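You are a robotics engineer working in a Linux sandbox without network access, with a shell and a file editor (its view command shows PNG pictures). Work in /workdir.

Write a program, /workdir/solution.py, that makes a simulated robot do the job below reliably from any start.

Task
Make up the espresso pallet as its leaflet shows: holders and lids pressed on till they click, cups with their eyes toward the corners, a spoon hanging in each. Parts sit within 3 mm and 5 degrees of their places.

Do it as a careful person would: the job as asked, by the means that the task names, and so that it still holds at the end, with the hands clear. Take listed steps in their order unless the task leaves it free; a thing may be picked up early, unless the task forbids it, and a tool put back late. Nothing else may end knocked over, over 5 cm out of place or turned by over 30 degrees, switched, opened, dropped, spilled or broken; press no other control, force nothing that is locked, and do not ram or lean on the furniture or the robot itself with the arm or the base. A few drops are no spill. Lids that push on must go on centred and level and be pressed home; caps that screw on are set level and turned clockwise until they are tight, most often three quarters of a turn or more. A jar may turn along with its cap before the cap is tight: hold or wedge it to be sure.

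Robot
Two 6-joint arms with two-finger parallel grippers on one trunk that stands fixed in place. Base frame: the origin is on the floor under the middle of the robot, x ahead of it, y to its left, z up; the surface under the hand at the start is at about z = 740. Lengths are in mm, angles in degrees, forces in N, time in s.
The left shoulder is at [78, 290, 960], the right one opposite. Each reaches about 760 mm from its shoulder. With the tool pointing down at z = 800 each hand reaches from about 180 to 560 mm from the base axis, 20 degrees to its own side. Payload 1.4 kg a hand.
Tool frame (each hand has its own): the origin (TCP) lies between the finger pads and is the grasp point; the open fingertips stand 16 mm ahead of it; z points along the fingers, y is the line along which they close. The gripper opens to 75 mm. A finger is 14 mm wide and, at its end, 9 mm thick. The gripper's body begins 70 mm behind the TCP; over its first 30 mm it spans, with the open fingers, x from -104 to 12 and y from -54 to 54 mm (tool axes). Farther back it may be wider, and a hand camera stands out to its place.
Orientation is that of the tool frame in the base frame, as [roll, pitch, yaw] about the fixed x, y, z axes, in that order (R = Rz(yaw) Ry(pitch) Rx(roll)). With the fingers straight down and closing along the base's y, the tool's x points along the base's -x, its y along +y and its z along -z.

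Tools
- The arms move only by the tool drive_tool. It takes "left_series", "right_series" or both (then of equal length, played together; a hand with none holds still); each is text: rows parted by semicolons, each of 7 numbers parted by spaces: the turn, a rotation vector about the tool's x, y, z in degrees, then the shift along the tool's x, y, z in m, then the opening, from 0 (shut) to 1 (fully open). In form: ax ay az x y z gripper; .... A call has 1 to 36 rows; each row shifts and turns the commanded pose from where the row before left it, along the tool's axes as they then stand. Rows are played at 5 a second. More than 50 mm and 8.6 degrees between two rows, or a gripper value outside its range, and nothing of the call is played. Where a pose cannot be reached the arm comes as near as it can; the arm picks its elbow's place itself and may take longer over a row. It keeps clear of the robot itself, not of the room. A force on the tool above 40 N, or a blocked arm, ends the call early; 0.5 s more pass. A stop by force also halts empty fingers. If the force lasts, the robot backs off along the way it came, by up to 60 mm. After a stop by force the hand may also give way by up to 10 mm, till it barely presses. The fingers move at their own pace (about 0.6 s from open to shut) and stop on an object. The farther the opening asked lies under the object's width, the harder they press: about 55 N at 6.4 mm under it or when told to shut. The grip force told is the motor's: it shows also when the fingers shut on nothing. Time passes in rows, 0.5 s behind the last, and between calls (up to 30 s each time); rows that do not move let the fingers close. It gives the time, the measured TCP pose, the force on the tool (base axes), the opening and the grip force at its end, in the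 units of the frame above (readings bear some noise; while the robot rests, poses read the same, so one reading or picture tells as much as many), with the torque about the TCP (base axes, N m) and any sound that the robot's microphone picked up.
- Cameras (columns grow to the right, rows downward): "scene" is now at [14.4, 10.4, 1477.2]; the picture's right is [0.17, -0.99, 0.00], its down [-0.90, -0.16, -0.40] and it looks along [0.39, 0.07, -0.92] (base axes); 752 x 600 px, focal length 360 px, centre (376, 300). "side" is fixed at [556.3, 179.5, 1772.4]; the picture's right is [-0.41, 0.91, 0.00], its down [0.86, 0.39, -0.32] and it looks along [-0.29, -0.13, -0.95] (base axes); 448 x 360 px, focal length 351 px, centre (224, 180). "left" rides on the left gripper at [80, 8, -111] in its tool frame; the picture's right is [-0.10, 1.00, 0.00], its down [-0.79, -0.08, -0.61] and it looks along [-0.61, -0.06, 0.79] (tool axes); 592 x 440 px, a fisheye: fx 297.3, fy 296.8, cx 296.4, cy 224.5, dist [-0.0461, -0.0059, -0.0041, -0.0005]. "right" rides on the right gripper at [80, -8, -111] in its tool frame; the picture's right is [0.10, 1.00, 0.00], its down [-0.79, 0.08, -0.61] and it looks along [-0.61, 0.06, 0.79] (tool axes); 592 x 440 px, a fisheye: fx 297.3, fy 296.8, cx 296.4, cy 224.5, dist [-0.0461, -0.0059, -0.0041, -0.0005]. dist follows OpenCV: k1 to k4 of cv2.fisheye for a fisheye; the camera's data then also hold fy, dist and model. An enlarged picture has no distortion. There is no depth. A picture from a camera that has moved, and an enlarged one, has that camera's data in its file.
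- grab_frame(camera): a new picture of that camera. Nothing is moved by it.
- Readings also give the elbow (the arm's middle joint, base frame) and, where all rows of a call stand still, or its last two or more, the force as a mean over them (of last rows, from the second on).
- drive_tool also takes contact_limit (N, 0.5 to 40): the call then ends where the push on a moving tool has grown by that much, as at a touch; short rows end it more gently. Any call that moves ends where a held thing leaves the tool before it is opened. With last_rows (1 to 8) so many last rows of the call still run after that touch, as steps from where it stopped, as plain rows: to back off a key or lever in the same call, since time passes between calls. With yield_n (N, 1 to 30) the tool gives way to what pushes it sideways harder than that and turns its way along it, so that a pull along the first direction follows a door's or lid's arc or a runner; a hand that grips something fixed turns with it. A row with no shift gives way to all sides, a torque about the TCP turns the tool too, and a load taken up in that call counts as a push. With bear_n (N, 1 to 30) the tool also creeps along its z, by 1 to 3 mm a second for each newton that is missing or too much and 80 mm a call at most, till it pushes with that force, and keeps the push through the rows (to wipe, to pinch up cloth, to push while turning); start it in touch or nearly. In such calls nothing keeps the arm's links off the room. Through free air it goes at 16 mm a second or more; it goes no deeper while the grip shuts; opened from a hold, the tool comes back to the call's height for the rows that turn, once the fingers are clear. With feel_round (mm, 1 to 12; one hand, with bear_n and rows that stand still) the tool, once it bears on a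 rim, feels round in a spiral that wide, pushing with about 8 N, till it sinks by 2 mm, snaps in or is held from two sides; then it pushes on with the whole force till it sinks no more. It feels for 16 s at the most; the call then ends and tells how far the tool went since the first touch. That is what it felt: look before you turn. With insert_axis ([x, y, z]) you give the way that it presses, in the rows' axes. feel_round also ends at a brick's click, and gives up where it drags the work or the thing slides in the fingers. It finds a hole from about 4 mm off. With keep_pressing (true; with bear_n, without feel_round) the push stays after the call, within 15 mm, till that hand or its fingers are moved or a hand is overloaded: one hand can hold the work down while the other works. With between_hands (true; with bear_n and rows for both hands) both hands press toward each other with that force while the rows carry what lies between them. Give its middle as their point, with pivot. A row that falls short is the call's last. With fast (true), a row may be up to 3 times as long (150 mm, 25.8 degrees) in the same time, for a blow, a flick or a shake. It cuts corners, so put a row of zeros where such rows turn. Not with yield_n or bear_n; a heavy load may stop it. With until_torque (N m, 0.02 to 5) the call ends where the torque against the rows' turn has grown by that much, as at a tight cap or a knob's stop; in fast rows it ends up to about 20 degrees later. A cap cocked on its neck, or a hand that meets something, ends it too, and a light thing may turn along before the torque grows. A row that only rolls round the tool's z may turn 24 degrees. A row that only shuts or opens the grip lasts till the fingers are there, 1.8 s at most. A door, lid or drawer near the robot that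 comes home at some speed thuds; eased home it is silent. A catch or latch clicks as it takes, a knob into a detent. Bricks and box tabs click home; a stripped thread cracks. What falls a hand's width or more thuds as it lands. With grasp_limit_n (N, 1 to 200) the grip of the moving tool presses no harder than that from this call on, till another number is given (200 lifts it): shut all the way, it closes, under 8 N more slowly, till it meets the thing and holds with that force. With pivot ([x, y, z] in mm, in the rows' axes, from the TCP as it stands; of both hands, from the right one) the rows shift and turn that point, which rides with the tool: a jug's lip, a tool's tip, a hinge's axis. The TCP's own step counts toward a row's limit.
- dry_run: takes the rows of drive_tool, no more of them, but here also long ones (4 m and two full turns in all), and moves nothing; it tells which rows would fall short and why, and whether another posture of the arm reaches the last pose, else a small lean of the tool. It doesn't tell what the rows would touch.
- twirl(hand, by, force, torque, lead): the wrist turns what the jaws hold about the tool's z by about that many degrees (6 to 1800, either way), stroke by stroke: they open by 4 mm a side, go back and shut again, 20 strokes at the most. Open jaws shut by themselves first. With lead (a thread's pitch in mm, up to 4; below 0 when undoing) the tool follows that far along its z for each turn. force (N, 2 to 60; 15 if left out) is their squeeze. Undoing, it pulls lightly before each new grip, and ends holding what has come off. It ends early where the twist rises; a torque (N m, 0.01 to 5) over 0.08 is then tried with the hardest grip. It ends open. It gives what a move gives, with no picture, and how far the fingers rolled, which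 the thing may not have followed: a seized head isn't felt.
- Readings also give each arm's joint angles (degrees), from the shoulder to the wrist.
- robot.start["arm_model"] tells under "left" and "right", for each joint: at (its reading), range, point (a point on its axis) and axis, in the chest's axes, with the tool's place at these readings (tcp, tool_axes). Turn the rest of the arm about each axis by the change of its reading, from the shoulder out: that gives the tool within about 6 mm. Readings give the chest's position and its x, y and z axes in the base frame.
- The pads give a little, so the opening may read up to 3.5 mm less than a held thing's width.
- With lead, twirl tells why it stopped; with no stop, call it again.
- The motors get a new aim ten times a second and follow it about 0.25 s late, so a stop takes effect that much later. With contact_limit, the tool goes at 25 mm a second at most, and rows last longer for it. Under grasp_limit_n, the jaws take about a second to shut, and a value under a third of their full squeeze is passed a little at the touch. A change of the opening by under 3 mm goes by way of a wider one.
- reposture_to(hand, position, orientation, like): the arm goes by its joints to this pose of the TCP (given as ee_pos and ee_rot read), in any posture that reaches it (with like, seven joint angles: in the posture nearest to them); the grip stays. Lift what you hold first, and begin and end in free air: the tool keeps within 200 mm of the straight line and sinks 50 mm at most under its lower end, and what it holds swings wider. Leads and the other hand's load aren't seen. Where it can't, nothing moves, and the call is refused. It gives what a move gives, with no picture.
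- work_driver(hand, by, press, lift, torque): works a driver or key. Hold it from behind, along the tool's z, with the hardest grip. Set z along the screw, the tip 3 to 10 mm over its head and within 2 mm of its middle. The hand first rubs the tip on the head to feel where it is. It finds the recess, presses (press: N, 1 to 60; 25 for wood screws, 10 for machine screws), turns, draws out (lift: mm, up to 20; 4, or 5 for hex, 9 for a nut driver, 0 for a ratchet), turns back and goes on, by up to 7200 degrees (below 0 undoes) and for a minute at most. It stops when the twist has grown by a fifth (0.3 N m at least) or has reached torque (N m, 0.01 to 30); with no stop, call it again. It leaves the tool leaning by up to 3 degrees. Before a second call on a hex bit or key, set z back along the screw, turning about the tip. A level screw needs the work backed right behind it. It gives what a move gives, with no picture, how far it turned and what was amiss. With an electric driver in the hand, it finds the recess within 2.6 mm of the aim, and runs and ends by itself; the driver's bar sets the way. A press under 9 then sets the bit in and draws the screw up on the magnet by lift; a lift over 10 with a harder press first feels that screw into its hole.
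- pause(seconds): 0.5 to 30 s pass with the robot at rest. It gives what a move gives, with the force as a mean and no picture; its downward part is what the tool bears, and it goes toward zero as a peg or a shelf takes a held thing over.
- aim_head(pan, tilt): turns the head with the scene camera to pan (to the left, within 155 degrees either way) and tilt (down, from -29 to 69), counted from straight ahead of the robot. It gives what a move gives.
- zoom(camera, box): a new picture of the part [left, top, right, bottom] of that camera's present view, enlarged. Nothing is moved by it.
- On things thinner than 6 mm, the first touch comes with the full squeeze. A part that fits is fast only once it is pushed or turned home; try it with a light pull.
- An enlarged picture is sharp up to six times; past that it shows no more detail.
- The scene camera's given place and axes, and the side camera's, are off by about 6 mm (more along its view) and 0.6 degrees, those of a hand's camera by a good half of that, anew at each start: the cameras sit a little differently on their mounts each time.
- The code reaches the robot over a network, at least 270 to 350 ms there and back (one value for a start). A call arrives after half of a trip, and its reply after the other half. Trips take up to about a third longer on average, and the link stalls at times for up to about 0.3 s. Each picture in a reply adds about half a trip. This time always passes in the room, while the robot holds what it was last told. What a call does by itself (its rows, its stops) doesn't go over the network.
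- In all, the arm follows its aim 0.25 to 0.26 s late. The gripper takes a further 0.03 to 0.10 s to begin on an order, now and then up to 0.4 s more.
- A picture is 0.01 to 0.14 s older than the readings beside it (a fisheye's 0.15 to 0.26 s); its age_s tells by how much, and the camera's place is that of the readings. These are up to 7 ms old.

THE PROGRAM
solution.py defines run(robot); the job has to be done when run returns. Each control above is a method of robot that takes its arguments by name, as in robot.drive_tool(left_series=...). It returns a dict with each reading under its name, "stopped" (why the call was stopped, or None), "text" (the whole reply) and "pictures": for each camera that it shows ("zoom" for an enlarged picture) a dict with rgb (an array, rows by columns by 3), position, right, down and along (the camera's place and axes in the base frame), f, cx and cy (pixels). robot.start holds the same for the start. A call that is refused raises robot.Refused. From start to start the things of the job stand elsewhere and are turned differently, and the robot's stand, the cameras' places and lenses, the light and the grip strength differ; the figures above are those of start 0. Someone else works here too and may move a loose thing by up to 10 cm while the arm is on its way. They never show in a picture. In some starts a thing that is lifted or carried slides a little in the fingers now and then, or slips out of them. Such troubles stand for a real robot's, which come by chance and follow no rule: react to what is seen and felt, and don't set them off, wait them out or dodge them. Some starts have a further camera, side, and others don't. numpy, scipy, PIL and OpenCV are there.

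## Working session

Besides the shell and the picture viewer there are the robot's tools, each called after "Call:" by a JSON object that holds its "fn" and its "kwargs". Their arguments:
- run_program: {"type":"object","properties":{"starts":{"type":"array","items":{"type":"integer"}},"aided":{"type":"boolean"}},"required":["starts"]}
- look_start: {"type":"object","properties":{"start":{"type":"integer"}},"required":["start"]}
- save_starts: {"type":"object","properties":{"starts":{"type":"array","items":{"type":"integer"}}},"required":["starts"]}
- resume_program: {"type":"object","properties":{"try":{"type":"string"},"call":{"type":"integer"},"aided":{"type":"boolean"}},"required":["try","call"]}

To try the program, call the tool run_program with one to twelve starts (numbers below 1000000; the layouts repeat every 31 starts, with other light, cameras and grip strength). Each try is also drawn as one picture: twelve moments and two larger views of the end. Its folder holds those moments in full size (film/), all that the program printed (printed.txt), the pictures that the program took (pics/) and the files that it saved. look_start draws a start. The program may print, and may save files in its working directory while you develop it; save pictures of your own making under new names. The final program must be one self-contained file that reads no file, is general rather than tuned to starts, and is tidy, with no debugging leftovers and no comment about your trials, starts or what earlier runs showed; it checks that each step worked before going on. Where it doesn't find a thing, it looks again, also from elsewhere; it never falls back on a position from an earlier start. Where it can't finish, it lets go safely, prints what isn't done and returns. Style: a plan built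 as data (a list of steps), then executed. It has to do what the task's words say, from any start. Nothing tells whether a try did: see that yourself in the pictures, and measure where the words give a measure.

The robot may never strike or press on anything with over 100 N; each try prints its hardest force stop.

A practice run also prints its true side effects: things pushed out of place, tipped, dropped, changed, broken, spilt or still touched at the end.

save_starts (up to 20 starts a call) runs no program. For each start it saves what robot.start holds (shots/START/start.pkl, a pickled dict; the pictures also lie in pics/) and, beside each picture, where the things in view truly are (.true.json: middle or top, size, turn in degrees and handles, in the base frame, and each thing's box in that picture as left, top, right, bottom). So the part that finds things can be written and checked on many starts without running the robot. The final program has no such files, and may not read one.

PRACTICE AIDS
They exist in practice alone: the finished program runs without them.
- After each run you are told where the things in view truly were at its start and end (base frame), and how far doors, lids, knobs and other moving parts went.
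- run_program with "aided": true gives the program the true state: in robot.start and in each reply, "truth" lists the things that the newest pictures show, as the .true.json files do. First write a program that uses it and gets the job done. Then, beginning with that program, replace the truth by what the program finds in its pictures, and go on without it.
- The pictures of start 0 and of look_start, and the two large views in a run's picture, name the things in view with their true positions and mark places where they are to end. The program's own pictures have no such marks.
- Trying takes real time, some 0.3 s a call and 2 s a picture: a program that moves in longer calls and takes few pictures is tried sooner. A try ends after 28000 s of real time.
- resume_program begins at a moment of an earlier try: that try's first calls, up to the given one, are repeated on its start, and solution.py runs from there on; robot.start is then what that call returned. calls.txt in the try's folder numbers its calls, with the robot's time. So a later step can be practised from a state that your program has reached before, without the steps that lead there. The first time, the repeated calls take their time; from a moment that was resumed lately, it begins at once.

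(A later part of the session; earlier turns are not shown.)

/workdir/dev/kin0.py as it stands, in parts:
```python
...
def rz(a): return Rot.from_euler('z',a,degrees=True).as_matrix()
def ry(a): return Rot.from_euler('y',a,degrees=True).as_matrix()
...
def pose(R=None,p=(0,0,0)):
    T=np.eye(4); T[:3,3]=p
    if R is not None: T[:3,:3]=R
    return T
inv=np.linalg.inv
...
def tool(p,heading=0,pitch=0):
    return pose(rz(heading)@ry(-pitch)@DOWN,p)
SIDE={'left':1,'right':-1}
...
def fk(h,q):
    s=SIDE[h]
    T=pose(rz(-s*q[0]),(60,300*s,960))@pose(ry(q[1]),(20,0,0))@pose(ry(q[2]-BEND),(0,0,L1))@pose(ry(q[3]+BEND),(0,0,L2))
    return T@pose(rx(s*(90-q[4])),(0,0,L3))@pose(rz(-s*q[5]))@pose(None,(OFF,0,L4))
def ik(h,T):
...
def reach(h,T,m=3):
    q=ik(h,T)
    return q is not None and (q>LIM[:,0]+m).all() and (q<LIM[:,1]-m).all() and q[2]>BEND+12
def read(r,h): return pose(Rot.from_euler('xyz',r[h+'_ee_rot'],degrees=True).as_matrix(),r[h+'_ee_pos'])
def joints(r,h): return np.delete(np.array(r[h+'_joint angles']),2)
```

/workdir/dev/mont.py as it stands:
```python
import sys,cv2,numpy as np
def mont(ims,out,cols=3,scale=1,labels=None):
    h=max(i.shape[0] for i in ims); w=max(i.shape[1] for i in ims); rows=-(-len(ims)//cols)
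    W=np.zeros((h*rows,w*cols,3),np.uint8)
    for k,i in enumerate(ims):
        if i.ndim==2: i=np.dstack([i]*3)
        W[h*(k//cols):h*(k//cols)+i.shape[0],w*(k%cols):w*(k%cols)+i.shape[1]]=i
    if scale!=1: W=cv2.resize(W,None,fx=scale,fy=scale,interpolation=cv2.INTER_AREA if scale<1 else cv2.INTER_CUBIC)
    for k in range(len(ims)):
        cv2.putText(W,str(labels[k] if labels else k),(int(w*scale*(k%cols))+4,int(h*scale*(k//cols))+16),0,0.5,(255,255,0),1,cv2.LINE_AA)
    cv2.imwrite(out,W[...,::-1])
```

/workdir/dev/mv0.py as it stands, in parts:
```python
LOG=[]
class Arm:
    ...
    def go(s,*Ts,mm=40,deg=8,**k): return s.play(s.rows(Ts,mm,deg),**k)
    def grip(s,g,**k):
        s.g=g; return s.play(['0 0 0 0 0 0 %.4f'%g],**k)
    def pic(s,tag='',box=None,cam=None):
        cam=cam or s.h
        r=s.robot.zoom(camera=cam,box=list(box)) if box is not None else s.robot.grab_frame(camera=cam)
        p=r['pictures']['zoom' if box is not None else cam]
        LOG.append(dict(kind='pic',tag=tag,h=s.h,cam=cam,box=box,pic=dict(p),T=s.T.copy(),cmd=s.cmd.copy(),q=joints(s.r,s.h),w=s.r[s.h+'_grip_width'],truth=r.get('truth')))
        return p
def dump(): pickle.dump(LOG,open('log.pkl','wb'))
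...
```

View /workdir/pics/m1.png

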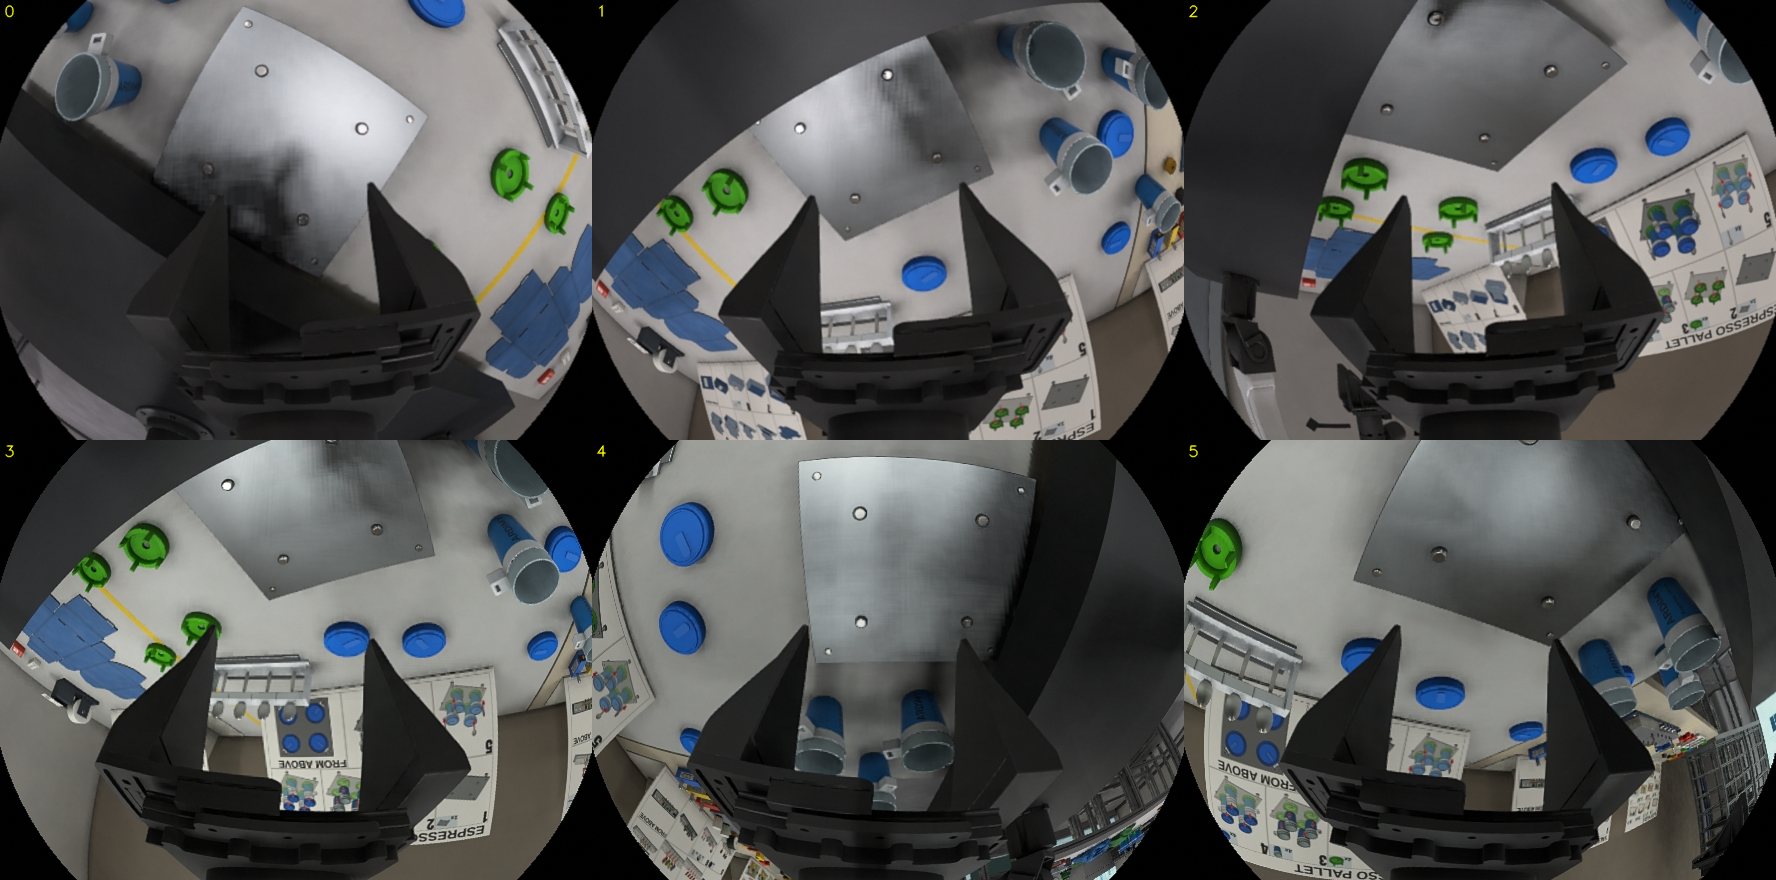

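```bash
cd /workdir; for d in runs/004*; do ls -l --time-style=full-iso $d/solution.py $d/log.pkl $d/film.png $d/pics/000_left.png; ls -l --time-style=full-iso $d/pics/*.png | sed -n '5,9p'; done
cat > dev/cam0.py <<'E'
import numpy as np, cv2, json
from kin0 import *
def campose(p): 
    R=np.array([p['right'],p['down'],p['along']],float).T; u,_,v=np.linalg.svd(R)
    return pose(u@v,p['position'])
def proj(p,X):
    X=np.atleast_2d(X); fy=p.get('fy',p['f'])
    if p.get('model')=='fisheye':
        r=np.hypot(X[:,0],X[:,1])+1e-9; t=np.arctan2(r,X[:,2]); k=p['dist']
        s=t*(1+k[0]*t**2+k[1]*t**4+k[2]*t**6+k[3]*t**8)/r
    else: s=1/X[:,2]
    return np.c_[X[:,0]*s*p['f']+p['cx'],X[:,1]*s*fy+p['cy']]
def ray(p,uv):
    uv=np.atleast_2d(uv).astype(float); x=(uv[:,0]-p['cx'])/p['f']; y=(uv[:,1]-p['cy'])/p.get('fy',p['f'])
    if p.get('model')=='fisheye':
        d=np.hypot(x,y)+1e-12; t=d.copy(); k=p['dist']
        for i in range(10): t=d/(1+k[0]*t**2+k[1]*t**4+k[2]*t**6+k[3]*t**8)
        return np.c_[x/d*np.sin(t),y/d*np.sin(t),np.cos(t)]
    v=np.c_[x,y,np.ones_like(x)]; return v/np.linalg.norm(v,axis=1)[:,None]
def xf(T,X): return np.atleast_2d(X)@T[:3,:3].T+T[:3,3]
def onz(p,uv,z,C=None):
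    C=campose(p) if C is None else C; d=ray(p,uv)@C[:3,:3].T
    return C[:3,3]+d*((z-C[2,3])/d[:,2])[:,None]
def load(f):
    p=json.load(open(f.replace('.png','.json'))); p['rgb']=cv2.imread(f)[...,::-1].copy(); return p
E
python3 - <<'E'
import sys; sys.path.insert(0,'dev')
from cam0 import *
np.set_printoptions(precision=1,suppress=True)
p=load('runs/002_start2/pics/007_zoom.png'); print({k:v for k,v in p.items() if k!='rgb'})
c=np.array([(911,83),(1369,104),(1340,527),(836,501)])-[752,0]
for z in (760,765,770):
    X=onz(p,c,z); print(z,X.mean(0),np.linalg.norm(X-np.roll(X,1,0),axis=1))
s=np.array([(1007,181),(1246,193),(1225,407),(975,393)])-[752,0]; X=onz(p,s,768); print(X.mean(0),np.linalg.norm(X-np.roll(X,1,0),axis=1))
s=np.array([(939,110),(1331,130),(1304,491),(877,467)])-[752,0]; X=onz(p,s,766); print(X.mean(0),np.linalg.norm(X-np.roll(X,1,0),axis=1))
E
```

```text
-rw-r--r-- 1 agent agent  1326254 1970-01-01 00:00:00.000000000 +0000 runs/004_start0/film.png
-rw-r--r-- 1 agent agent 37899428 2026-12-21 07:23:10.443572423 +0000 runs/004_start0/log.pkl
-rw-r--r-- 1 agent agent   343050 1970-01-01 00:00:00.000000000 +0000 runs/004_start0/pics/000_left.png
-rw-r--r-- 1 agent agent     4581 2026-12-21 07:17:12.961434920 +0000 runs/004_start0/solution.py
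-rw-r--r-- 1 agent agent 308919 1970-01-01 00:00:00.000000000 +0000 runs/004_start0/pics/007_left.png
-rw-r--r-- 1 agent agent 312582 1970-01-01 00:00:00.000000000 +0000 runs/004_start0/pics/010_left.png
-rw-r--r-- 1 agent agent 315916 1970-01-01 00:00:00.000000000 +0000 runs/004_start0/pics/014_left.png
-rw-r--r-- 1 agent agent 316655 1970-01-01 00:00:00.000000000 +0000 runs/004_start0/pics/017_left.png
-rw-r--r-- 1 agent agent 317681 1970-01-01 00:00:00.000000000 +0000 runs/004_start0/pics/021_left.png
-rw-r--r-- 1 agent agent  1357342 1970-01-01 00:00:00.000000000 +0000 runs/004_start8/film.png
-rw-r--r-- 1 agent agent 37889556 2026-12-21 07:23:08.407572353 +0000 runs/004_start8/log.pkl
-rw-r--r-- 1 agent agent   361239 1970-01-01 00:00:00.000000000 +0000 runs/004_start8/pics/000_left.png
-rw-r--r-- 1 agent agent     4581 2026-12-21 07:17:13.353978397 +0000 runs/004_start8/solution.py
-rw-r--r-- 1 agent agent 337999 1970-01-01 00:00:00.000000000 +0000 runs/004_start8/pics/006_left.png
-rw-r--r-- 1 agent agent 337731 1970-01-01 00:00:00.000000000 +0000 runs/004_start8/pics/009_left.png
-rw-r--r-- 1 agent agent 340681 1970-01-01 00:00:00.000000000 +0000 runs/004_start8/pics/013_left.png
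-rw-r--r-- 1 agent agent 339830 1970-01-01 00:00:00.000000000 +0000 runs/004_start8/pics/017_left.png
-rw-r--r-- 1 agent agent 359496 1970-01-01 00:00:00.000000000 +0000 runs/004_start8/pics/020_left.png
{'position': [23.3, 3.3, 1484.4], 'right': [0.0466, -0.9989, 0.0], 'down': [-0.8659, -0.0404, -0.4986], 'along': [0.4981, 0.0232, -0.8668], 'f': 2312.2, 'cx': 608.5, 'cy': 285.0, 'age_s': 0.035}
760 [432.2 111.1 760. ] [174.4 174.5 174.5 173.2]
765 [429.4 110.4 765. ] [173.2 173.3 173.3 172. ]
770 [426.5 109.7 770. ] [172.  172.1 172.1 170.8]
[428.5 110.5 768. ] [87.5 88.  87.8 87.4]
[429.3 110.8 766. ] [147.9 147.2 147.9 146.8]
```

```bash
cd /workdir; cat > dev/an1.py <<'E'
import sys,pickle,glob; sys.path.insert(0,'dev')
from cam0 import *
from mont import *
from scipy.optimize import least_squares
from scipy.ndimage import map_coordinates
np.set_printoptions(precision=2,suppress=True,linewidth=170)
def expm(x): return pose(Rot.from_rotvec(np.radians(x[3:6])).as_matrix(),x[:3])
def logm(T): return np.r_[T[:3,3],Rot.from_matrix(T[:3,:3]).as_rotvec(degrees=True)]
def blobs(p):
    im=cv2.GaussianBlur(p['rgb'].astype(np.float32),(0,0),1); r,g,b=im.transpose(2,0,1); out={}
    for n,m in (('holder',(g>1.35*r+4)&(g>1.6*b+4)),('lid',(b>2.4*r+8)&(b>1.55*g))):
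        k,lab,st,c=cv2.connectedComponentsWithStats(m.astype(np.uint8)); out[n]=np.array([c[i] for i in range(1,k) if st[i,4]>150]).reshape(-1,2)
    return out
def platepts():
    X=[];Tn=[]
    for k in range(4):
        R=rz(90*k)
        for t in np.linspace(-80,80,30): X.append(R@[85,t,0]); Tn.append(R@[0,1,0])
    return np.array(X),np.array(Tn)
def fit(l,Z=764.):
    p=l['pic']; C0=campose(p); T=l['T']; M=inv(T)@C0
    tr=l['alltruth']; pl=[t for t in tr if 'plate' in t['name']][0]; Pp=pose(rz(pl['yaw']),(*pl['centre'][:2],Z))
    B=blobs(p); x=l.get('x0',np.zeros(6)).copy()
    cam=lambda x: T@expm(x)@M
    W={n:np.array([t['centre'] for t in tr if n in t['name']],float) for n in B}
    def pairs(x,gate):
        A=[];U=[]
        for n in B:
            if not len(B[n]): continue
            Xc=xf(inv(cam(x)),W[n]); uv=proj(p,Xc)
            for w,u,xc in zip(W[n],uv,Xc):
                d=np.linalg.norm(B[n]-u,axis=1)
                if d.min()<gate and 20<u[0]<570 and 20<u[1]<300: A.append(w);U.append(B[n][d.argmin()])
        return np.array(A).reshape(-1,3),np.array(U).reshape(-1,2)
    for gate in (35,15):
        A,U=pairs(x,gate); x0=l.get('x0',np.zeros(6))
        x=least_squares(lambda x:np.r_[((proj(p,xf(inv(cam(x)),A))-U)/2).ravel() if len(A) else [],(x-x0)/[5,5,5,3,3,3]],x,loss='soft_l1').x
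    g=cv2.GaussianBlur(cv2.cvtColor(p['rgb'],cv2.COLOR_RGB2GRAY).astype(np.float32),(0,0),.7)
    X,Tn=platepts(); X=xf(Pp,X); Tn=Tn@Pp[:3,:3].T
    S=xf(Pp,[[a*43,b*43,3] for a in (1,-1) for b in (1,-1)]+[[a*73,b*73,1] for a in (1,-1) for b in (1,-1)])
    for w in (12,6,3,2):
        Ci=inv(cam(x)); u=proj(p,xf(Ci,X)); t=proj(p,xf(Ci,X+Tn))-u; t/=np.linalg.norm(t,axis=1)[:,None]; n=np.c_[t[:,1],-t[:,0]]
        s=np.arange(-w,w+.01,.25); G=u[:,None]+n[:,None]*s[None,:,None]
        f=lambda G:map_coordinates(g,[G[...,1],G[...,0]],order=1)
        a,b=f(G+n[:,None]*.7),f(G-n[:,None]*.7); D=np.abs(a-b)*(np.minimum(a,b)>12); k=D.argmax(1)
        ok=(D.max(1)>5)&(k>0)&(k<len(s)-1)&(u[:,1]>3)&(u[:,1]<300)&(np.minimum(f(u-4*n),f(u+4*n)+40)>55); E=u+n*s[k][:,None]
        us=proj(p,xf(Ci,S)); SS=[];SU=[]
        gm=np.hypot(cv2.Sobel(g,-1,1,0),cv2.Sobel(g,-1,0,1))
        for Xs,q,xc in zip(S[:4],us,xf(Ci,S)):
            r=int(4.5*297/np.linalg.norm(xc)+w+1); i,j=int(q[1]),int(q[0])
            if i<r or j<r or i>300 or j>591-r or w>6: continue
            m=gm[i-r:i+r+1,j-r:j+r+1]; m=m>max(30,m.max()*.25)
            if m[0].any() or m[-1].any() or m[:,0].any() or m[:,-1].any() or m.sum()<10: continue
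            yy,xx=np.nonzero(m); h=cv2.convexHull(np.c_[xx,yy].astype(np.float32)); mo=cv2.moments(h)
            if mo['m00']>0: SS.append(Xs); SU.append([j-r+mo['m10']/mo['m00'],i-r+mo['m01']/mo['m00']])
        SS=np.array(SS).reshape(-1,3); SU=np.array(SU).reshape(-1,2)
        def res(x):
            Ci=inv(cam(x))
            return np.r_[((proj(p,xf(Ci,X[ok]))-E[ok])*n[ok]).sum(1)/(w/3),((proj(p,xf(Ci,A))-U)/3).ravel() if len(A) else [],((proj(p,xf(Ci,SS))-SU)/.5).ravel() if len(SS) else [],(x-x0)/[15,15,15,8,8,8]]
        o=least_squares(res,x,loss='cauchy'); x=o.x
    sd=np.sqrt(np.diag(inv(o.jac.T@o.jac)))
    im=p['rgb'].copy()
    for q in proj(p,xf(inv(cam(x)),np.r_[X[ok],S,A])): cv2.circle(im,tuple(int(round(v)) for v in q),1,(255,0,0),-1)
    return x,sd,ok.sum(),len(SS),im,cam(x)
if __name__=='__main__':
  for run in sys.argv[1:]:
    L=pickle.load(open(run+'/log.pkl','rb')); P=[l for l in L if l['kind']=='pic']
    tr=list({(t['name'],tuple(t['centre'])):t for l in P for t in l['truth']}.values()); ims=[]; out=[]
    for h in SIDE:
        x0=np.zeros(6)
        for l in P:
            if l['h']!=h: continue
            l['alltruth']=tr; l['x0']=x0; x,sd,n,ns,im,C=fit(l); ims.append(im)
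            if sd[:3].max()<1.5: x0=x*.5+x0*.5; out.append((h,l['q'],l['T'],l['cmd'],C,inv(l['T'])@campose(l['pic']),sd))
            print(h[0],l['q'].round(0),x,'sd %.1f'%sd[:3].max(),n,ns)
    pickle.dump(out,open(run+'/fit.pkl','wb'))
    mont(ims[::4],'pics/m1.png',4,.8)
E
python3 dev/an1.py runs/004_start8
```

```text
l [ 50.  46.  74.  65. 104. -74.] [6.31 0.8  1.88 0.09 0.55 0.8 ] sd 0.7 106 0
l [ 32.  35.  78.  68.  73. -93.] [10.11  1.66 -1.11  0.27 -0.41  0.52] sd 0.7 98 2
l [ 39.  47.  63.  68.  87. -56.] [ 8.64  3.21 -0.04  0.39  0.56  0.13] sd 0.7 99 1
l [ 43.  33.  79.  59.  79. -51.] [3.64 2.64 2.47 0.63 2.33 0.74] sd 1.2 71 1
l [ 34.  26.  88.  41.  76. -27.] [10.66  4.02 -0.81  0.59 -0.01  0.85] sd 1.4 69 1
l [ 36.  49.  53.  76.  88. -28.] [ 7.62  2.8   0.47 -0.03  0.48  0.25] sd 1.0 105 0
l [35. 46. 62. 73. 90.  0.] [ 6.77  1.7   0.63 -0.31  0.18  0.85] sd 0.7 116 1
l [32. 46. 54. 78. 90. -3.] [ 5.71  2.08 -0.43 -0.46  0.58  0.55] sd 1.1 110 3
l [32. 54. 45. 80. 90. 27.] [ 3.76  3.26 -1.33  0.18  1.07  0.9 ] sd 1.0 102 2
l [30. 33. 87. 48. 96. 25.] [ 6.6   3.41 -0.48 -0.03  0.48  1.03] sd 0.5 98 1
l [25. 37. 74. 72. 87. 50.] [ 2.54  0.91 -2.87 -0.51  0.91  0.61] sd 0.9 115 1
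l [22. 52. 59. 78. 81. 46.] [ 1.4   0.21 -2.67 -0.53  0.8   0.32] sd 0.8 115 1
l [ 33.  37.  82.  60. 101.  88.] [ 5.17  2.32 -0.4  -0.64  0.16  0.75] sd 0.4 101 2
l [ 36.  32.  90.  59. 117.  92.] [ 4.91  3.42  1.13 -0.48  0.24  0.86] sd 0.7 83 1
l [ 40.  32.  84.  52. 114.  62.] [ 5.46  2.77  1.83 -1.31  0.37  0.77] sd 0.8 85 3
l [25. 37. 78. 63. 94. 50.] [ 2.33  1.41 -1.82 -1.02  1.13  0.41] sd 0.9 94 1
l [30. 42. 60. 72. 90. -4.] [ 7.17  2.6  -1.45 -0.53  0.43  0.46] sd 1.0 106 0
l [33. 34. 81. 44. 90. -1.] [7.36 4.86 0.98 0.22 0.63 0.99] sd 1.1 82 2
l [ 32.  26.  92.  50.  66. -60.] [ 7.54  0.78 -0.33 -0.03  0.36  0.57] sd 0.7 82 3
l [ 33.  20.  97.  49.  65. -59.] [ 9.36  1.5  -1.03 -0.12  0.17  0.49] sd 1.7 79 2
l [ 32.  24.  90.  68.  62. -92.] [ 8.7  -1.42 -0.57 -0.93 -0.5   0.49] sd 2.2 76 2
l [ 33.  24.  89.  67.  68. -92.] [ 8.46  2.71 -2.86  0.53  0.02  0.41] sd 1.4 87 2
l [37. 26. 91. 37. 91.  2.] [8.24 7.76 0.55 0.93 0.56 1.02] sd 1.8 77 1
l [ 36.  22. 102.  29.  91.   1.] [ 8.76  2.61 -0.37 -0.16  0.47  1.23] sd 0.7 91 3
r [38. 61. 36. 86. 76. 81.] [ 9.54  0.73  4.47 -3.77 -1.83  2.12] sd 0.8 108 0
r [37. 55. 41. 85. 85. 80.] [11.42  3.28  1.2  -4.11 -1.79  2.57] sd 1.0 113 2
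r [44. 55. 44. 76. 98. 57.] [10.67  8.86 -1.96 -2.93 -3.31  3.42] sd 0.8 105 2
r [ 49.  63.  37.  70. 110.  61.] [13.91  9.09 -4.89 -2.94 -3.28  4.06] sd 0.4 91 3
r [49. 55. 49. 62. 99. 32.] [ 7.53 13.38 -1.69 -1.01 -4.06  3.26] sd 0.7 95 2
r [ 48.  42.  70.  42. 104.  28.] [ 6.7  14.02 -6.6  -1.17 -3.97  3.36] sd 0.8 72 2
r [44. 50. 60. 46. 89. -2.] [ 0.81 16.1  -3.12  2.36 -3.83  2.44] sd 1.2 82 0
r [45. 47. 65. 38. 89. -2.] [ 1.47  9.45 -3.74  0.4  -3.93  2.42] sd 1.2 71 1
r [ 46.  44.  59.  58.  80. -28.] [-3.85  9.28  1.3   3.08 -2.43  1.98] sd 1.4 78 1
r [ 45.  66.  30.  72.  82. -31.] [-0.16 11.31  2.34  2.94 -2.51  2.1 ] sd 0.5 89 1
r [ 43.  50.  57.  60.  67. -61.] [-4.34  5.47  2.83  3.69 -0.34  1.14] sd 0.7 84 1
r [ 48.  49.  57.  58.  65. -55.] [-4.22  6.53  4.63  3.57 -0.62  0.99] sd 1.2 64 0
r [ 44.  49.  51.  80.  67. -93.] [-4.86 -3.    3.04  2.55  2.18  1.31] sd 1.3 83 0
r [ 56.  56.  49.  77. 102. -81.] [-12.5   -1.78  -4.06   3.25   1.99   3.77] sd 1.0 113 1
r [ 50.  68.  22.  86.  81. -56.] [-13.4    2.69  -5.83   6.17  -2.15   1.79] sd 0.9 80 1
r [ 51.  58.  37.  71.  72. -53.] [ 0.48 10.41  8.88  2.74 -0.15  1.94] sd 1.2 60 1
r [48. 59. 37. 62. 90.  1.] [ 2.99 13.22 -2.46  0.08 -3.57  2.34] sd 1.7 73 1
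r [44. 49. 63. 44. 89. -2.] [ 0.8  13.81 -2.65  1.98 -3.77  2.49] sd 1.0 85 0
r [ 42.  60.  39.  72. 102.  55.] [10.1   8.76 -3.1  -2.94 -2.88  3.43] sd 0.7 81 1
r [ 44.  46.  68.  52. 110.  55.] [ 8.47  9.48 -6.77 -2.8  -3.28  4.18] sd 0.9 75 2
r [ 39.  54.  50.  74. 101.  82.] [11.86  6.88 -3.38 -3.51 -1.74  3.6 ] sd 1.7 84 2
r [36. 48. 59. 75. 84. 79.] [10.55  3.94  0.81 -4.08 -2.27  2.44] sd 0.8 110 0
r [49. 58. 37. 67. 91.  3.] [ 2.34 13.23  0.16  1.06 -3.58  2.75] sd 1.6 85 1
r [50. 56. 48. 54. 91.  3.] [ 1.82 12.97 -1.74  1.09 -3.71  2.77] sd 1.6 75 0
```

View /workdir/pics/m1.png

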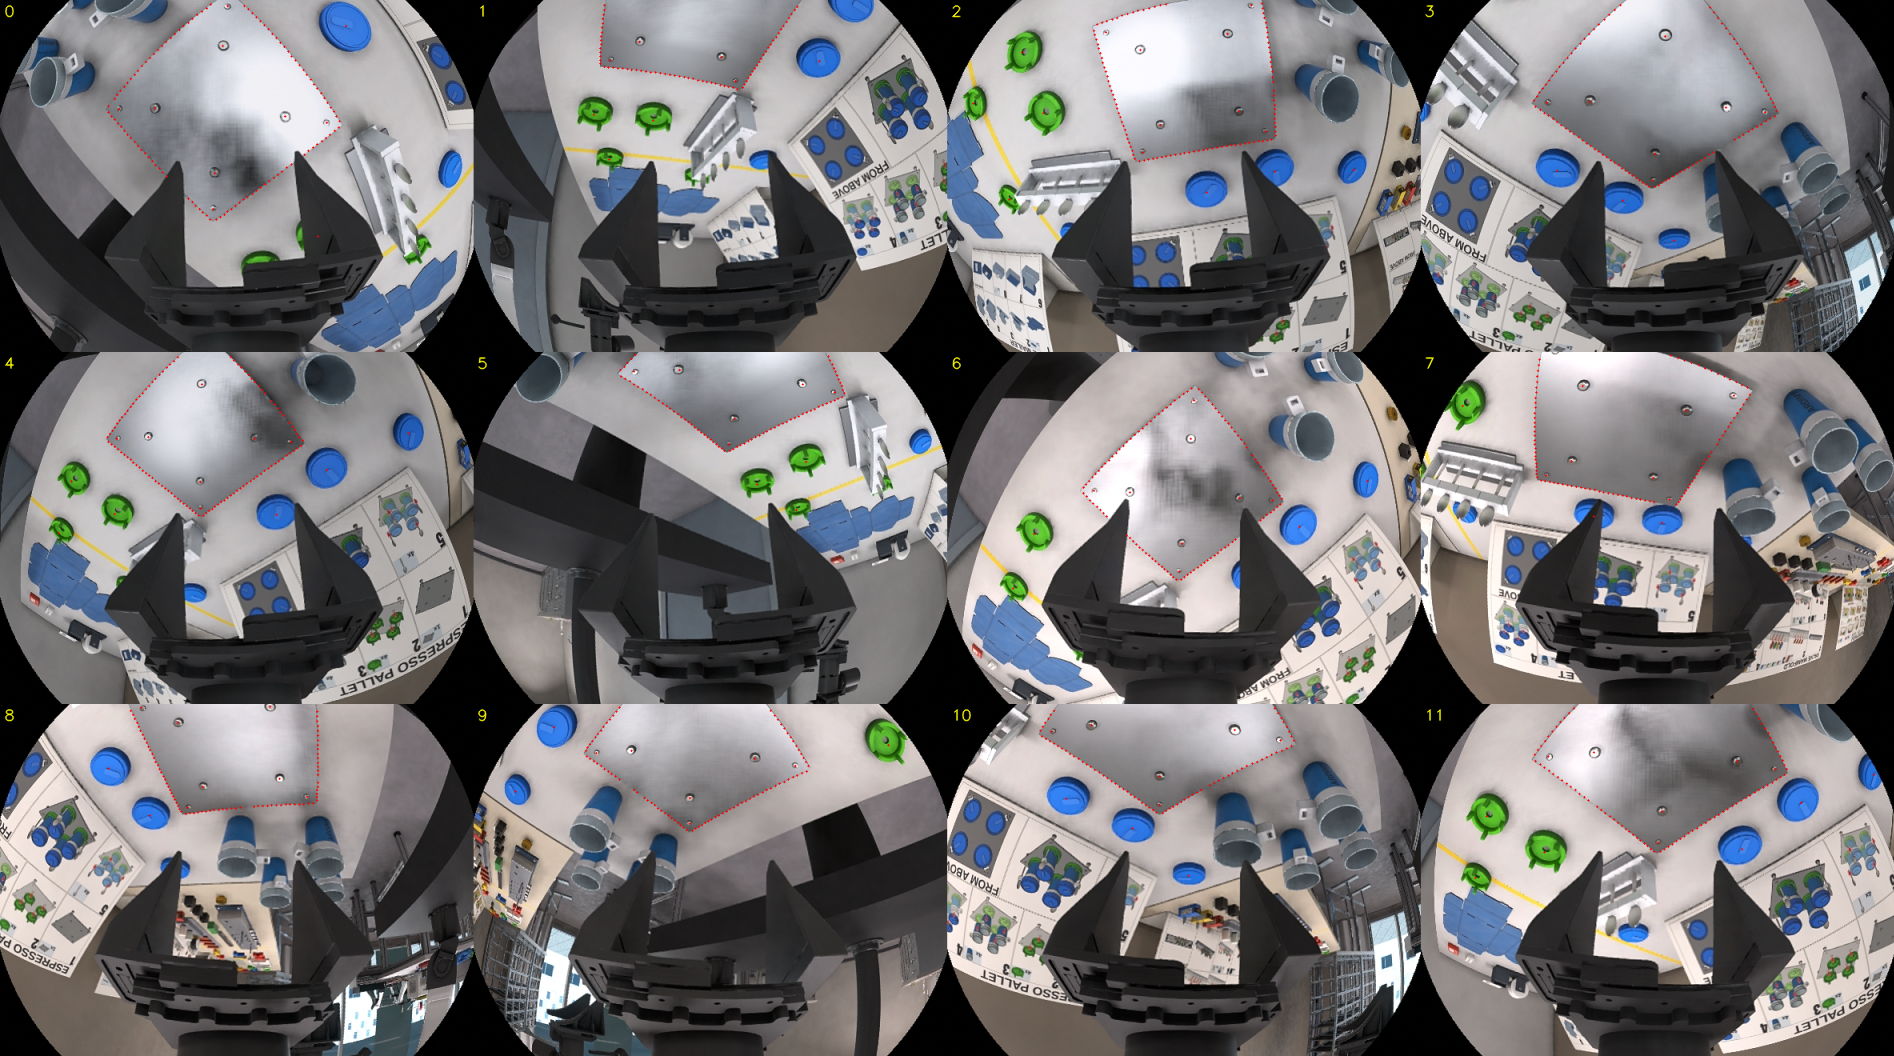

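```bash
cd /workdir; python3 dev/an1.py runs/004_start0 >/dev/null; cat > dev/an2.py <<'E'
import sys; sys.path.insert(0,'dev')
from an1 import *
def jac(h,q,pt):
    T=fk(h,q); J=[]
    for i in range(6):
        d=np.zeros(6); d[i]=.01; J.append((xf(fk(h,q+d),pt)[0]-xf(T,pt)[0])/.01)
    return np.array(J)
for run in sys.argv[1:]:
  F=pickle.load(open(run+'/fit.pkl','rb'))
  for h in SIDE:
    D=[f for f in F if f[0]==h]
    Q=[ik(h,f[2]) for f in D]; dq=np.array([ik(h,f[3])-q for f,q in zip(D,Q)])
    sg=np.sign(np.diff(np.r_[[Q[0]],Q],axis=0))
    G=np.array([-jac(h,q,[-44,0,-150])[:,2] for q in Q])/5
    for name,use in (('offs+mount',[]),('+sag',['sag']),('+backlash',['bl']),('+both',['sag','bl'])):
        def res(x,full=False):
            out=[]
            for f,q,s,g in zip(D,Q,sg,G):
                qq=q+x[:6]+(x[12:18]*g if 'sag' in use else 0)+(x[18:24]*s if 'bl' in use else 0)
                E=inv(pose(None,x[24:27])@fk(h,qq)@expm(x[6:12]))@f[4]@inv(f[5]); out.append(logm(E))
            out=np.array(out)
            if full: return out
            return np.r_[(out/[1,1,1,.3,.3,.3]).ravel(),x/np.r_[[3]*6,3,3,3,.4,.4,.4,[1]*6,[.5]*6,1,1,1]]
        o=least_squares(res,np.zeros(27),loss='soft_l1'); r=res(o.x,True)
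        print(run[-6:],h,name,len(D),'mad',np.median(np.abs(r),0)*1.48,'off',o.x[:6],'mount',o.x[6:12],o.x[12:18] if 'sag' in use else '',o.x[18:24] if 'bl' in use else '')
    print('  cmd-read joints mean',dq[1:].mean(0),'sd',dq[1:].std(0),'along dir',(dq*sg)[1:].mean(0))
E
python3 dev/an2.py runs/004_start0 runs/004_start8
```

```text
start0 left offs+mount 7 mad [1.21 1.05 1.97 0.76 0.51 0.27] off [ 0.92 -0.76  1.81 -2.65  0.92  0.79] mount [ 0.1   1.86 -5.14  0.09  0.23 -0.04]  
start0 left +sag 7 mad [1.17 1.17 1.95 0.75 0.48 0.26] off [ 0.93 -1.09  1.28 -2.52  0.92  0.8 ] mount [ 0.12  1.94 -4.58  0.09  0.23 -0.04] [-0.    0.29  0.54  0.28  0.02  0.  ] 
start0 left +backlash 7 mad [0.93 1.28 1.8  0.57 0.41 0.25] off [ 0.93 -0.89  1.62 -2.26  0.92  0.81] mount [-0.11  1.63 -3.64  0.15  0.23 -0.03]  [-0.02 -0.09 -0.04 -0.18 -0.06 -0.06]
start0 left +both 7 mad [0.9  1.31 1.79 0.59 0.39 0.26] off [ 0.93 -1.12  1.34 -2.21  0.92  0.81] mount [-0.1   1.67 -3.45  0.15  0.23 -0.03] [0.   0.22 0.31 0.09 0.01 0.  ] [-0.02 -0.09 -0.04 -0.17 -0.07 -0.05]
  cmd-read joints mean [ 2.39  4.84 -4.23  0.13 -0.13 -3.34] sd [0.66 0.47 1.02 0.89 0.89 0.61] along dir [-0.38 -0.08 -1.17  0.67  0.2   1.25]
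start0 right offs+mount 7 mad [2.39 1.81 1.83 0.33 0.78 0.18] off [-3.38  2.53 -1.9   4.54 -1.2  -0.77] mount [ 1.59  7.36  4.53  0.08  0.11 -0.05]  
start0 right +sag 7 mad [2.38 1.8  1.64 0.33 0.77 0.17] off [-3.36  2.87 -2.35  4.53 -1.23 -0.75] mount [ 1.29  7.2   4.64  0.1   0.09 -0.05] [ 0.   -0.28  0.54  0.37 -0.01  0.  ] 
start0 right +backlash 7 mad [1.71 1.16 0.62 0.35 0.61 0.16] off [-3.39  2.81 -2.12  4.64 -1.17 -0.67] mount [ 1.74  6.98  3.61 -0.05  0.11 -0.05]  [-0.14 -0.09  0.11  0.01 -0.12  0.17]
start0 right +both 7 mad [1.82 1.   0.62 0.33 0.6  0.16] off [-3.38  2.54 -2.34  4.66 -1.2  -0.67] mount [ 1.58  6.97  3.83 -0.03  0.09 -0.05] [-0.    0.18  0.26  0.18 -0.    0.  ] [-0.14 -0.09  0.12  0.01 -0.13  0.17]
  cmd-read joints mean [  2.36   0.11  -3.49   0.41   3.98 -17.9 ] sd [ 1.82  1.61  3.73  4.2   3.54 12.93] along dir [-1.43 -0.24 -0.12 -2.22  0.39 -9.79]
start8 left offs+mount 21 mad [1.37 1.17 1.66 0.47 0.3  0.28] off [-0.29  0.53  0.1  -0.1  -0.14 -0.94] mount [ 5.55  0.3  -4.33 -0.18  0.13  0.01]  
start8 left +sag 21 mad [1.17 1.45 1.49 0.47 0.37 0.27] off [-0.31  0.9  -0.73 -0.05 -0.15 -0.96] mount [ 5.49  0.25 -4.29 -0.19  0.13  0.01] [ 0.   -0.2   0.8   0.01 -0.21 -0.  ] 
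start8 left +backlash 21 mad [1.33 1.24 1.25 0.48 0.4  0.24] off [-0.3   0.69 -0.18  0.   -0.14 -0.96] mount [ 5.52  0.3  -4.36 -0.19  0.15  0.01]  [-0.02 -0.06  0.04 -0.02  0.01 -0.14]
start8 left +both 21 mad [1.24 1.18 1.21 0.48 0.42 0.24] off [-0.3  -0.01 -0.65 -0.01 -0.14 -0.96] mount [ 5.49  0.3  -4.36 -0.19  0.14  0.01] [-0.    0.45  0.6  -0.08 -0.21  0.  ] [-0.02 -0.09  0.03 -0.01  0.   -0.14]
  cmd-read joints mean [-0.1   0.02 -0.11  0.15 -0.14 -0.01] sd [0.1  0.35 0.56 0.41 0.23 0.2 ] along dir [0.06 0.09 0.18 0.16 0.15 0.13]
start8 right offs+mount 20 mad [0.81 1.8  1.08 0.36 0.25 0.27] off [ 0.47  0.51  0.09 -4.5   1.74  3.05] mount [ 3.09 -0.91 -4.51 -0.37  0.18  0.05]  
start8 right +sag 20 mad [1.   1.7  0.97 0.36 0.29 0.28] off [ 0.59 -0.93 -0.99 -4.45  1.74  3.16] mount [ 3.05 -1.02 -4.01 -0.31  0.18  0.05] [ 0.    0.79  1.22 -0.59  0.07  0.  ] 
start8 right +backlash 20 mad [0.65 1.35 1.07 0.34 0.29 0.26] off [ 0.43  0.71 -0.19 -4.45  1.75  3.03] mount [ 2.95 -0.79 -4.88 -0.39  0.16  0.05]  [-0.06 -0.07 -0.06 -0.11 -0.05 -0.02]
start8 right +both 20 mad [0.97 1.3  0.65 0.29 0.28 0.26] off [ 0.55 -1.28 -0.56 -4.52  1.75  3.13] mount [ 2.89 -0.91 -4.54 -0.33  0.17  0.05] [ 0.    1.06  0.7  -0.59  0.02  0.  ] [-0.06 -0.09 -0.08 -0.11 -0.06 -0.02]
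  cmd-read joints mean [ 0.02 -0.43  0.63 -0.28 -0.11 -0.05] sd [0.14 0.71 1.27 1.01 0.18 0.23] along dir [ 0.01 -0.05 -0.21 -0.25  0.1   0.14]
```

```bash
cd /workdir; python3 - <<'E'
import sys; sys.path.insert(0,'dev')
from an1 import *
for run in ('runs/004_start0','runs/004_start8'):
  L=pickle.load(open(run+'/log.pkl','rb')); t0=0; n=0
  for l in L:
    if l['kind']=='move':
        r=l['r']; h=l['h']; T=read(r,h); e=logm(inv(l['cmd'])@T)
        extra=[k+': '+str(v) for k,v in r.items() if not any(k.startswith(a) for a in ('left_','right_','chest','head','t','stopped','left joints','right joints'))]
        if extra or (run[-1]=='8' and n%3==0): print(h[0],round(r['t']-t0,1),l['cmd'][:3,3],joints(r,h).round(0),e,r[h+'_ft_force'],extra)
        t0=r['t']; n+=1
E
```

```text
l 4.7 [224.11  19.55 852.87] [ 72.  21. 111.  52. 103. -67.] [ 13.67 -13.5   -3.58   0.58  -0.41  -5.93] [-0.5, 5.2, 0.9] ["left hand out of reach, approached as far as the arm can: row 19 (row 19: the arm would meet the robot's body; short by 19.0 mm and 6.0 degrees)"]
r 2.9 [206.72  84.27 850.7 ] [ 67.  33.  90.  45.  73. -55.] [  1.89 -15.68  -3.95   5.71 -18.84  29.22] [-0.6, -0.3, -1.3] ["right hand out of reach, approached as far as the arm can: row 1 (row 1: the arm would meet the robot's body; short by 4.0 mm and 7.0 degrees)"]
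r 3.0 [183.14  71.86 869.17] [ 66.  31.  93.  43.  70. -55.] [ 15.21 -34.05   6.28  10.17  -7.14  27.81] [1.3, 3.8, 0.4] ["right hand out of reach, approached as far as the arm can: row 1 (row 1: the arm would meet the robot's body; short by 9.0 mm and 4.0 degrees)"]
r 2.5 [ 260. -470. 1000.] [ 33. -29. 135.  74.  83.  33.] [135.3  265.5   54.6   -6.19   4.1    0.12] [0.8, -0.3, 2.0] ["right hand out of reach, approached as far as the arm can: row 8 (row 8: the arm would meet the robot's body; short by 19.0 mm and 2.0 degrees)"]
l 2.5 [ 260.  470. 1000.] [-35.   5.  95.  80.  90. -35.] [ 1.1 -1.4  0.7 -0.5 -0.2  0.1] [-4.0, -2.5, -1.9] []
l 3.7 [410.76  72.3  892.46] [ 32.  35.  78.  68.  73. -93.] [ 0.39  0.47 -0.27 -0.27  0.43 -0.22] [5.3, -3.5, -0.5] []
l 3.8 [421.83  33.29 919.8 ] [ 34.  26.  88.  41.  76. -27.] [-1.1  -0.93  0.96  0.03  0.44  0.06] [7.7, -5.5, 0.0] []
l 2.9 [422.6   77.09 915.38] [32. 46. 54. 78. 90. -3.] [ 0.88 -0.98 -1.23  0.   -0.4   0.07] [7.0, -5.3, 1.8] []
l 3.7 [396.45  98.04 905.1 ] [25. 37. 74. 72. 87. 50.] [-0.15  0.39  1.79 -0.23 -0.33  0.47] [-7.6, 3.9, -1.3] []
l 3.4 [403.08  96.64 863.97] [ 36.  32.  90.  59. 117.  92.] [ 0.81  1.37  1.   -0.12  0.19  0.15] [5.5, -3.3, -0.4] []
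l 4.3 [432.01  84.49 916.43] [30. 42. 60. 72. 90. -4.] [-0.96  1.91  0.22 -0.52 -0.1  -0.23] [-6.3, 3.0, -1.8] []
l 3.0 [374.07  55.11 914.92] [ 33.  20.  97.  49.  65. -59.] [ 3.86 -1.01  0.77 -0.17  0.26  0.24] [5.8, -2.8, 1.0] []
l 5.1 [422.19  31.1  906.13] [37. 26. 91. 37. 91.  2.] [ 0.76 -1.2  -1.24  0.09 -0.04 -0.03] [3.1, -1.6, 1.6] []
r 3.6 [389.03  63.1  893.01] [38. 61. 36. 86. 76. 81.] [-1.91 -0.48  2.01  1.08  0.08  0.1 ] [8.6, 6.4, 0.8] []
r 3.1 [420.79  86.95 853.01] [ 49.  63.  37.  70. 110.  61.] [ 1.33  1.2  -2.36  0.2   0.12  0.  ] [-8.8, -10.3, -1.1] []
r 3.5 [439.44  68.81 868.89] [44. 50. 60. 46. 89. -2.] [ 0.04  0.23  0.19  0.44 -0.16  0.09] [-5.5, -3.9, -1.1] []
r 3.4 [434.    70.63 859.89] [ 45.  66.  30.  72.  82. -31.] [ 3.89  2.54  5.67 -0.67  1.35  0.11] [-4.2, -2.7, -1.3] []
r 3.6 [378.29  46.17 902.11] [ 44.  49.  51.  80.  67. -93.] [ 0.78 -0.08 -0.11  0.04 -0.07  0.09] [-7.6, -6.1, -1.4] []
r 3.2 [369.4  118.31 897.88] [ 51.  58.  37.  71.  72. -53.] [-1.84 -6.81 -0.57  1.11 -0.64 -0.45] [-7.0, -8.8, -2.1] []
r 4.3 [441.06  46.21 862.28] [ 42.  60.  39.  72. 102.  55.] [-0.59 -0.55 -2.66 -0.2  -0.03  0.  ] [-0.3, 0.3, 0.9] []
r 3.3 [391.28  13.11 890.6 ] [36. 48. 59. 75. 84. 79.] [-1.9   1.72  0.49  0.18 -0.1   0.2 ] [2.1, 1.8, -0.3] []
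r 5.9 [ 260. -470. 1000.] [-35.   5.  95.  80.  90. -34.] [-0.1  2.8  0.7 -0.2 -0.3  0.2] [-2.8, 3.7, -2.2] []
```

```bash
cd /workdir/dev && cat > e2.py <<'E'
OFFS={'left':np.array([-0.29,0.53,0.1,-0.1,-0.14,-0.94]),'right':np.array([0.47,0.51,0.09,-4.5,1.74,3.05])}
def true(a): return fk(a.h,ik(a.h,a.T)+OFFS[a.h])
def tgo(a,*Ts,fix=1,**k):
    C=[fk(a.h,ik(a.h,T)-OFFS[a.h]) for T in Ts]; r=a.go(*C,**k)
    if 'out of reach' in r['text']: print('SHORT',[l for l in r['text'].split('\n') if 'reach' in l]); a.cmd=a.T.copy()
    for i in range(fix):
        E=inv(a.T)@C[-1]
        if np.linalg.norm(E[:3,3])>1.5: a.go(a.cmd@E)
def view(target,dist,az,el,pitch):
    d=rz(az)@ry(el)@[1,0,0]; R=tool((0,0,0),az,pitch)[:3,:3]
    return pose(R,np.array(target)-dist*d-R@[80,0,-111])
def snap(a,X,size,tag):
    p=a.robot.start['pictures'][a.h]; M=inv(read(a.robot.start,a.h))@campose(p)
    xc=xf(inv(true(a)@M),X); u=proj(p,xc)[0]; w=size*297/np.linalg.norm(xc)/2
    a.pic(tag,[int(max(0,u[0]-w*1.33)),int(max(0,u[1]-w)),int(min(592,u[0]+w*1.33)),int(min(440,u[1]+w))]); LOG[-1]['true']=true(a)
def run(robot):
    A={h:Arm(robot,h) for h in SIDE}; L,R=A['left'],A['right']
    for h in SIDE: A[h].go(tool((260,470*SIDE[h],1000)))
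    def pick(a,p,hd,pit,tag,g=1):
        a.g=g
        tgo(a,tool((p[0],p[1],930),hd,pit),tool((p[0],p[1],p[2]+45),hd,pit)); a.pic(tag+'above'); snap(a,p,110,tag+'above')
        tgo(a,tool(p,hd,pit),mm=15); a.pic(tag+'at'); a.grip(0); print(tag,a.r[a.h+'_grip_width'],a.r[a.h+'_gripper_force'],true(a)[:3,3])
        tgo(a,tool((p[0],p[1],930),hd,pit),mm=20,fix=0); a.pic(tag+'held'); snap(a,true(a)[:3,3],110,tag+'held')
    def put(a,p,hd,pit,g=1):
        tgo(a,tool((p[0],p[1],930),hd,pit),tool((p[0],p[1],p[2]+15),hd,pit)); tgo(a,tool(p,hd,pit),mm=8,fix=0); a.grip(g); tgo(a,tool((p[0],p[1],950),hd,pit),fix=0)
    def show(a,b,dz,size,tag,hds,els=(0,-30,35)):
        s=SIDE[a.h]; P=np.array([380,70*s,980.]); X=P+[0,0,dz]
        tgo(a,tool(P,hds[0]))
        for el,hd in [(els[0],h) for h in hds]+[(e,hds[-1]) for e in els[1:]]:
            tgo(a,tool(P,hd),fix=0)
            T=view(X,235,55*s,el,72-el)
            if not reach(b.h,T): print('no view',tag,el,ik(b.h,T)); continue
            tgo(b,T,fix=0); snap(b,true(a)[:3,3]+[0,0,dz],size,tag+'side'); LOG[-1]['other']=true(a)
        snap(b,true(a)[:3,3]+[0,0,-30],200,tag+'wide')
        tgo(b,tool((260,-400*s,1000)),fix=0)
    p=(316,212,790); pick(L,p,-24,0,'cup'); show(L,R,8,110,'cup',[-35,-125+10]); put(L,p,-24,0)
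    p=(548,154,757); pick(L,p,-15,10,'lid'); show(L,R,8,80,'lid',[-35,-115]); put(L,p,-15,10)
    tgo(L,tool((260,400,1000)),fix=0)
    p=(395,-126,757); pick(R,p,32,0,'holder'); show(R,L,8,80,'holder',[35]); put(R,p,32,0)
    p=(500,-114,812); pick(R,p,-7,10,'spoon',.5); show(R,L,25,110,'spoon',[35,115],(0,35))
    dump()
E
grep -v "^from kin0" cam0.py > cam1.py; cat kin0.py cam1.py mv0.py e2.py > ../solution.py; sed -i 's/true(a)\[:3,3\]+\[0,0,dz\]/true(a)[:3,3]-[0,0,dz]/; s/X=P+\[0,0,dz\]/X=P-[0,0,dz]/' ../solution.py
python3 - <<'E'
exec(open('/workdir/solution.py').read())
for el in (0,-30,35):
  for az in (40,55,70):
    T=view((380,70,970),235,az,el,72-el); print(el,az,T[:3,3].round(),ik('right',T).round(),reach('right',T))
E
```

```text
0 40 [ 300.    3. 1012.] [ 58. -18. 141. -14. 107.   6.] True
0 55 [ 320.  -16. 1012.] [ 43. -19. 142. -14.  79.  -4.] True
0 70 [ 344.  -28. 1012.] [ 30. -12. 135. -10.  52. -15.] True
-30 40 [295.  -2. 954.] [  61.   26.  166. -115.  111.   -5.] False
-30 55 [316. -21. 954.] [  41.   25.  168. -115.   77.    3.] False
-30 70 [342. -35. 954.] [  25.   29.  159. -114.   46.   12.] False
35 40 [ 333.   30. 1064.] [52. 13. 76. 55. 97. 10.] True
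35 55 [ 345.   19. 1064.] [47. 12. 77. 54. 85. -6.] True
35 70 [ 359.   12. 1064.] [ 42.  15.  72.  59.  74. -23.] True
```

```bash
cd /workdir/dev && python3 - <<'E'
s=open('e2.py').read()
s=s.replace("els=(0,-30,35)","els=(0,35)").replace("true(a)[:3,3]+[0,0,dz]","xf(true(a),[0,0,dz])[0]").replace("X=P+[0,0,dz]","X=P-[0,0,dz]")
s=s.replace("        tgo(b,tool((260,-400*s,1000)),fix=0)\n","""        if tag!='spoon':
            tgo(b,view(X,235,55*s,0,72),fix=0); T=tool(P+[0,0,15],-80*s,60); print(reach(a.h,T)); tgo(a,T,fix=0); snap(b,xf(true(a),[0,0,dz])[0],size,tag+'under'); LOG[-1]['other']=true(a)
            tgo(a,tool(P,hds[0]),fix=0)
        tgo(b,tool((260,-400*s,1000)),fix=0)
""")
open('e2.py','w').write(s)
E
cat kin0.py cam1.py mv0.py e2.py > ../solution.py
```

```text
(no output)
```

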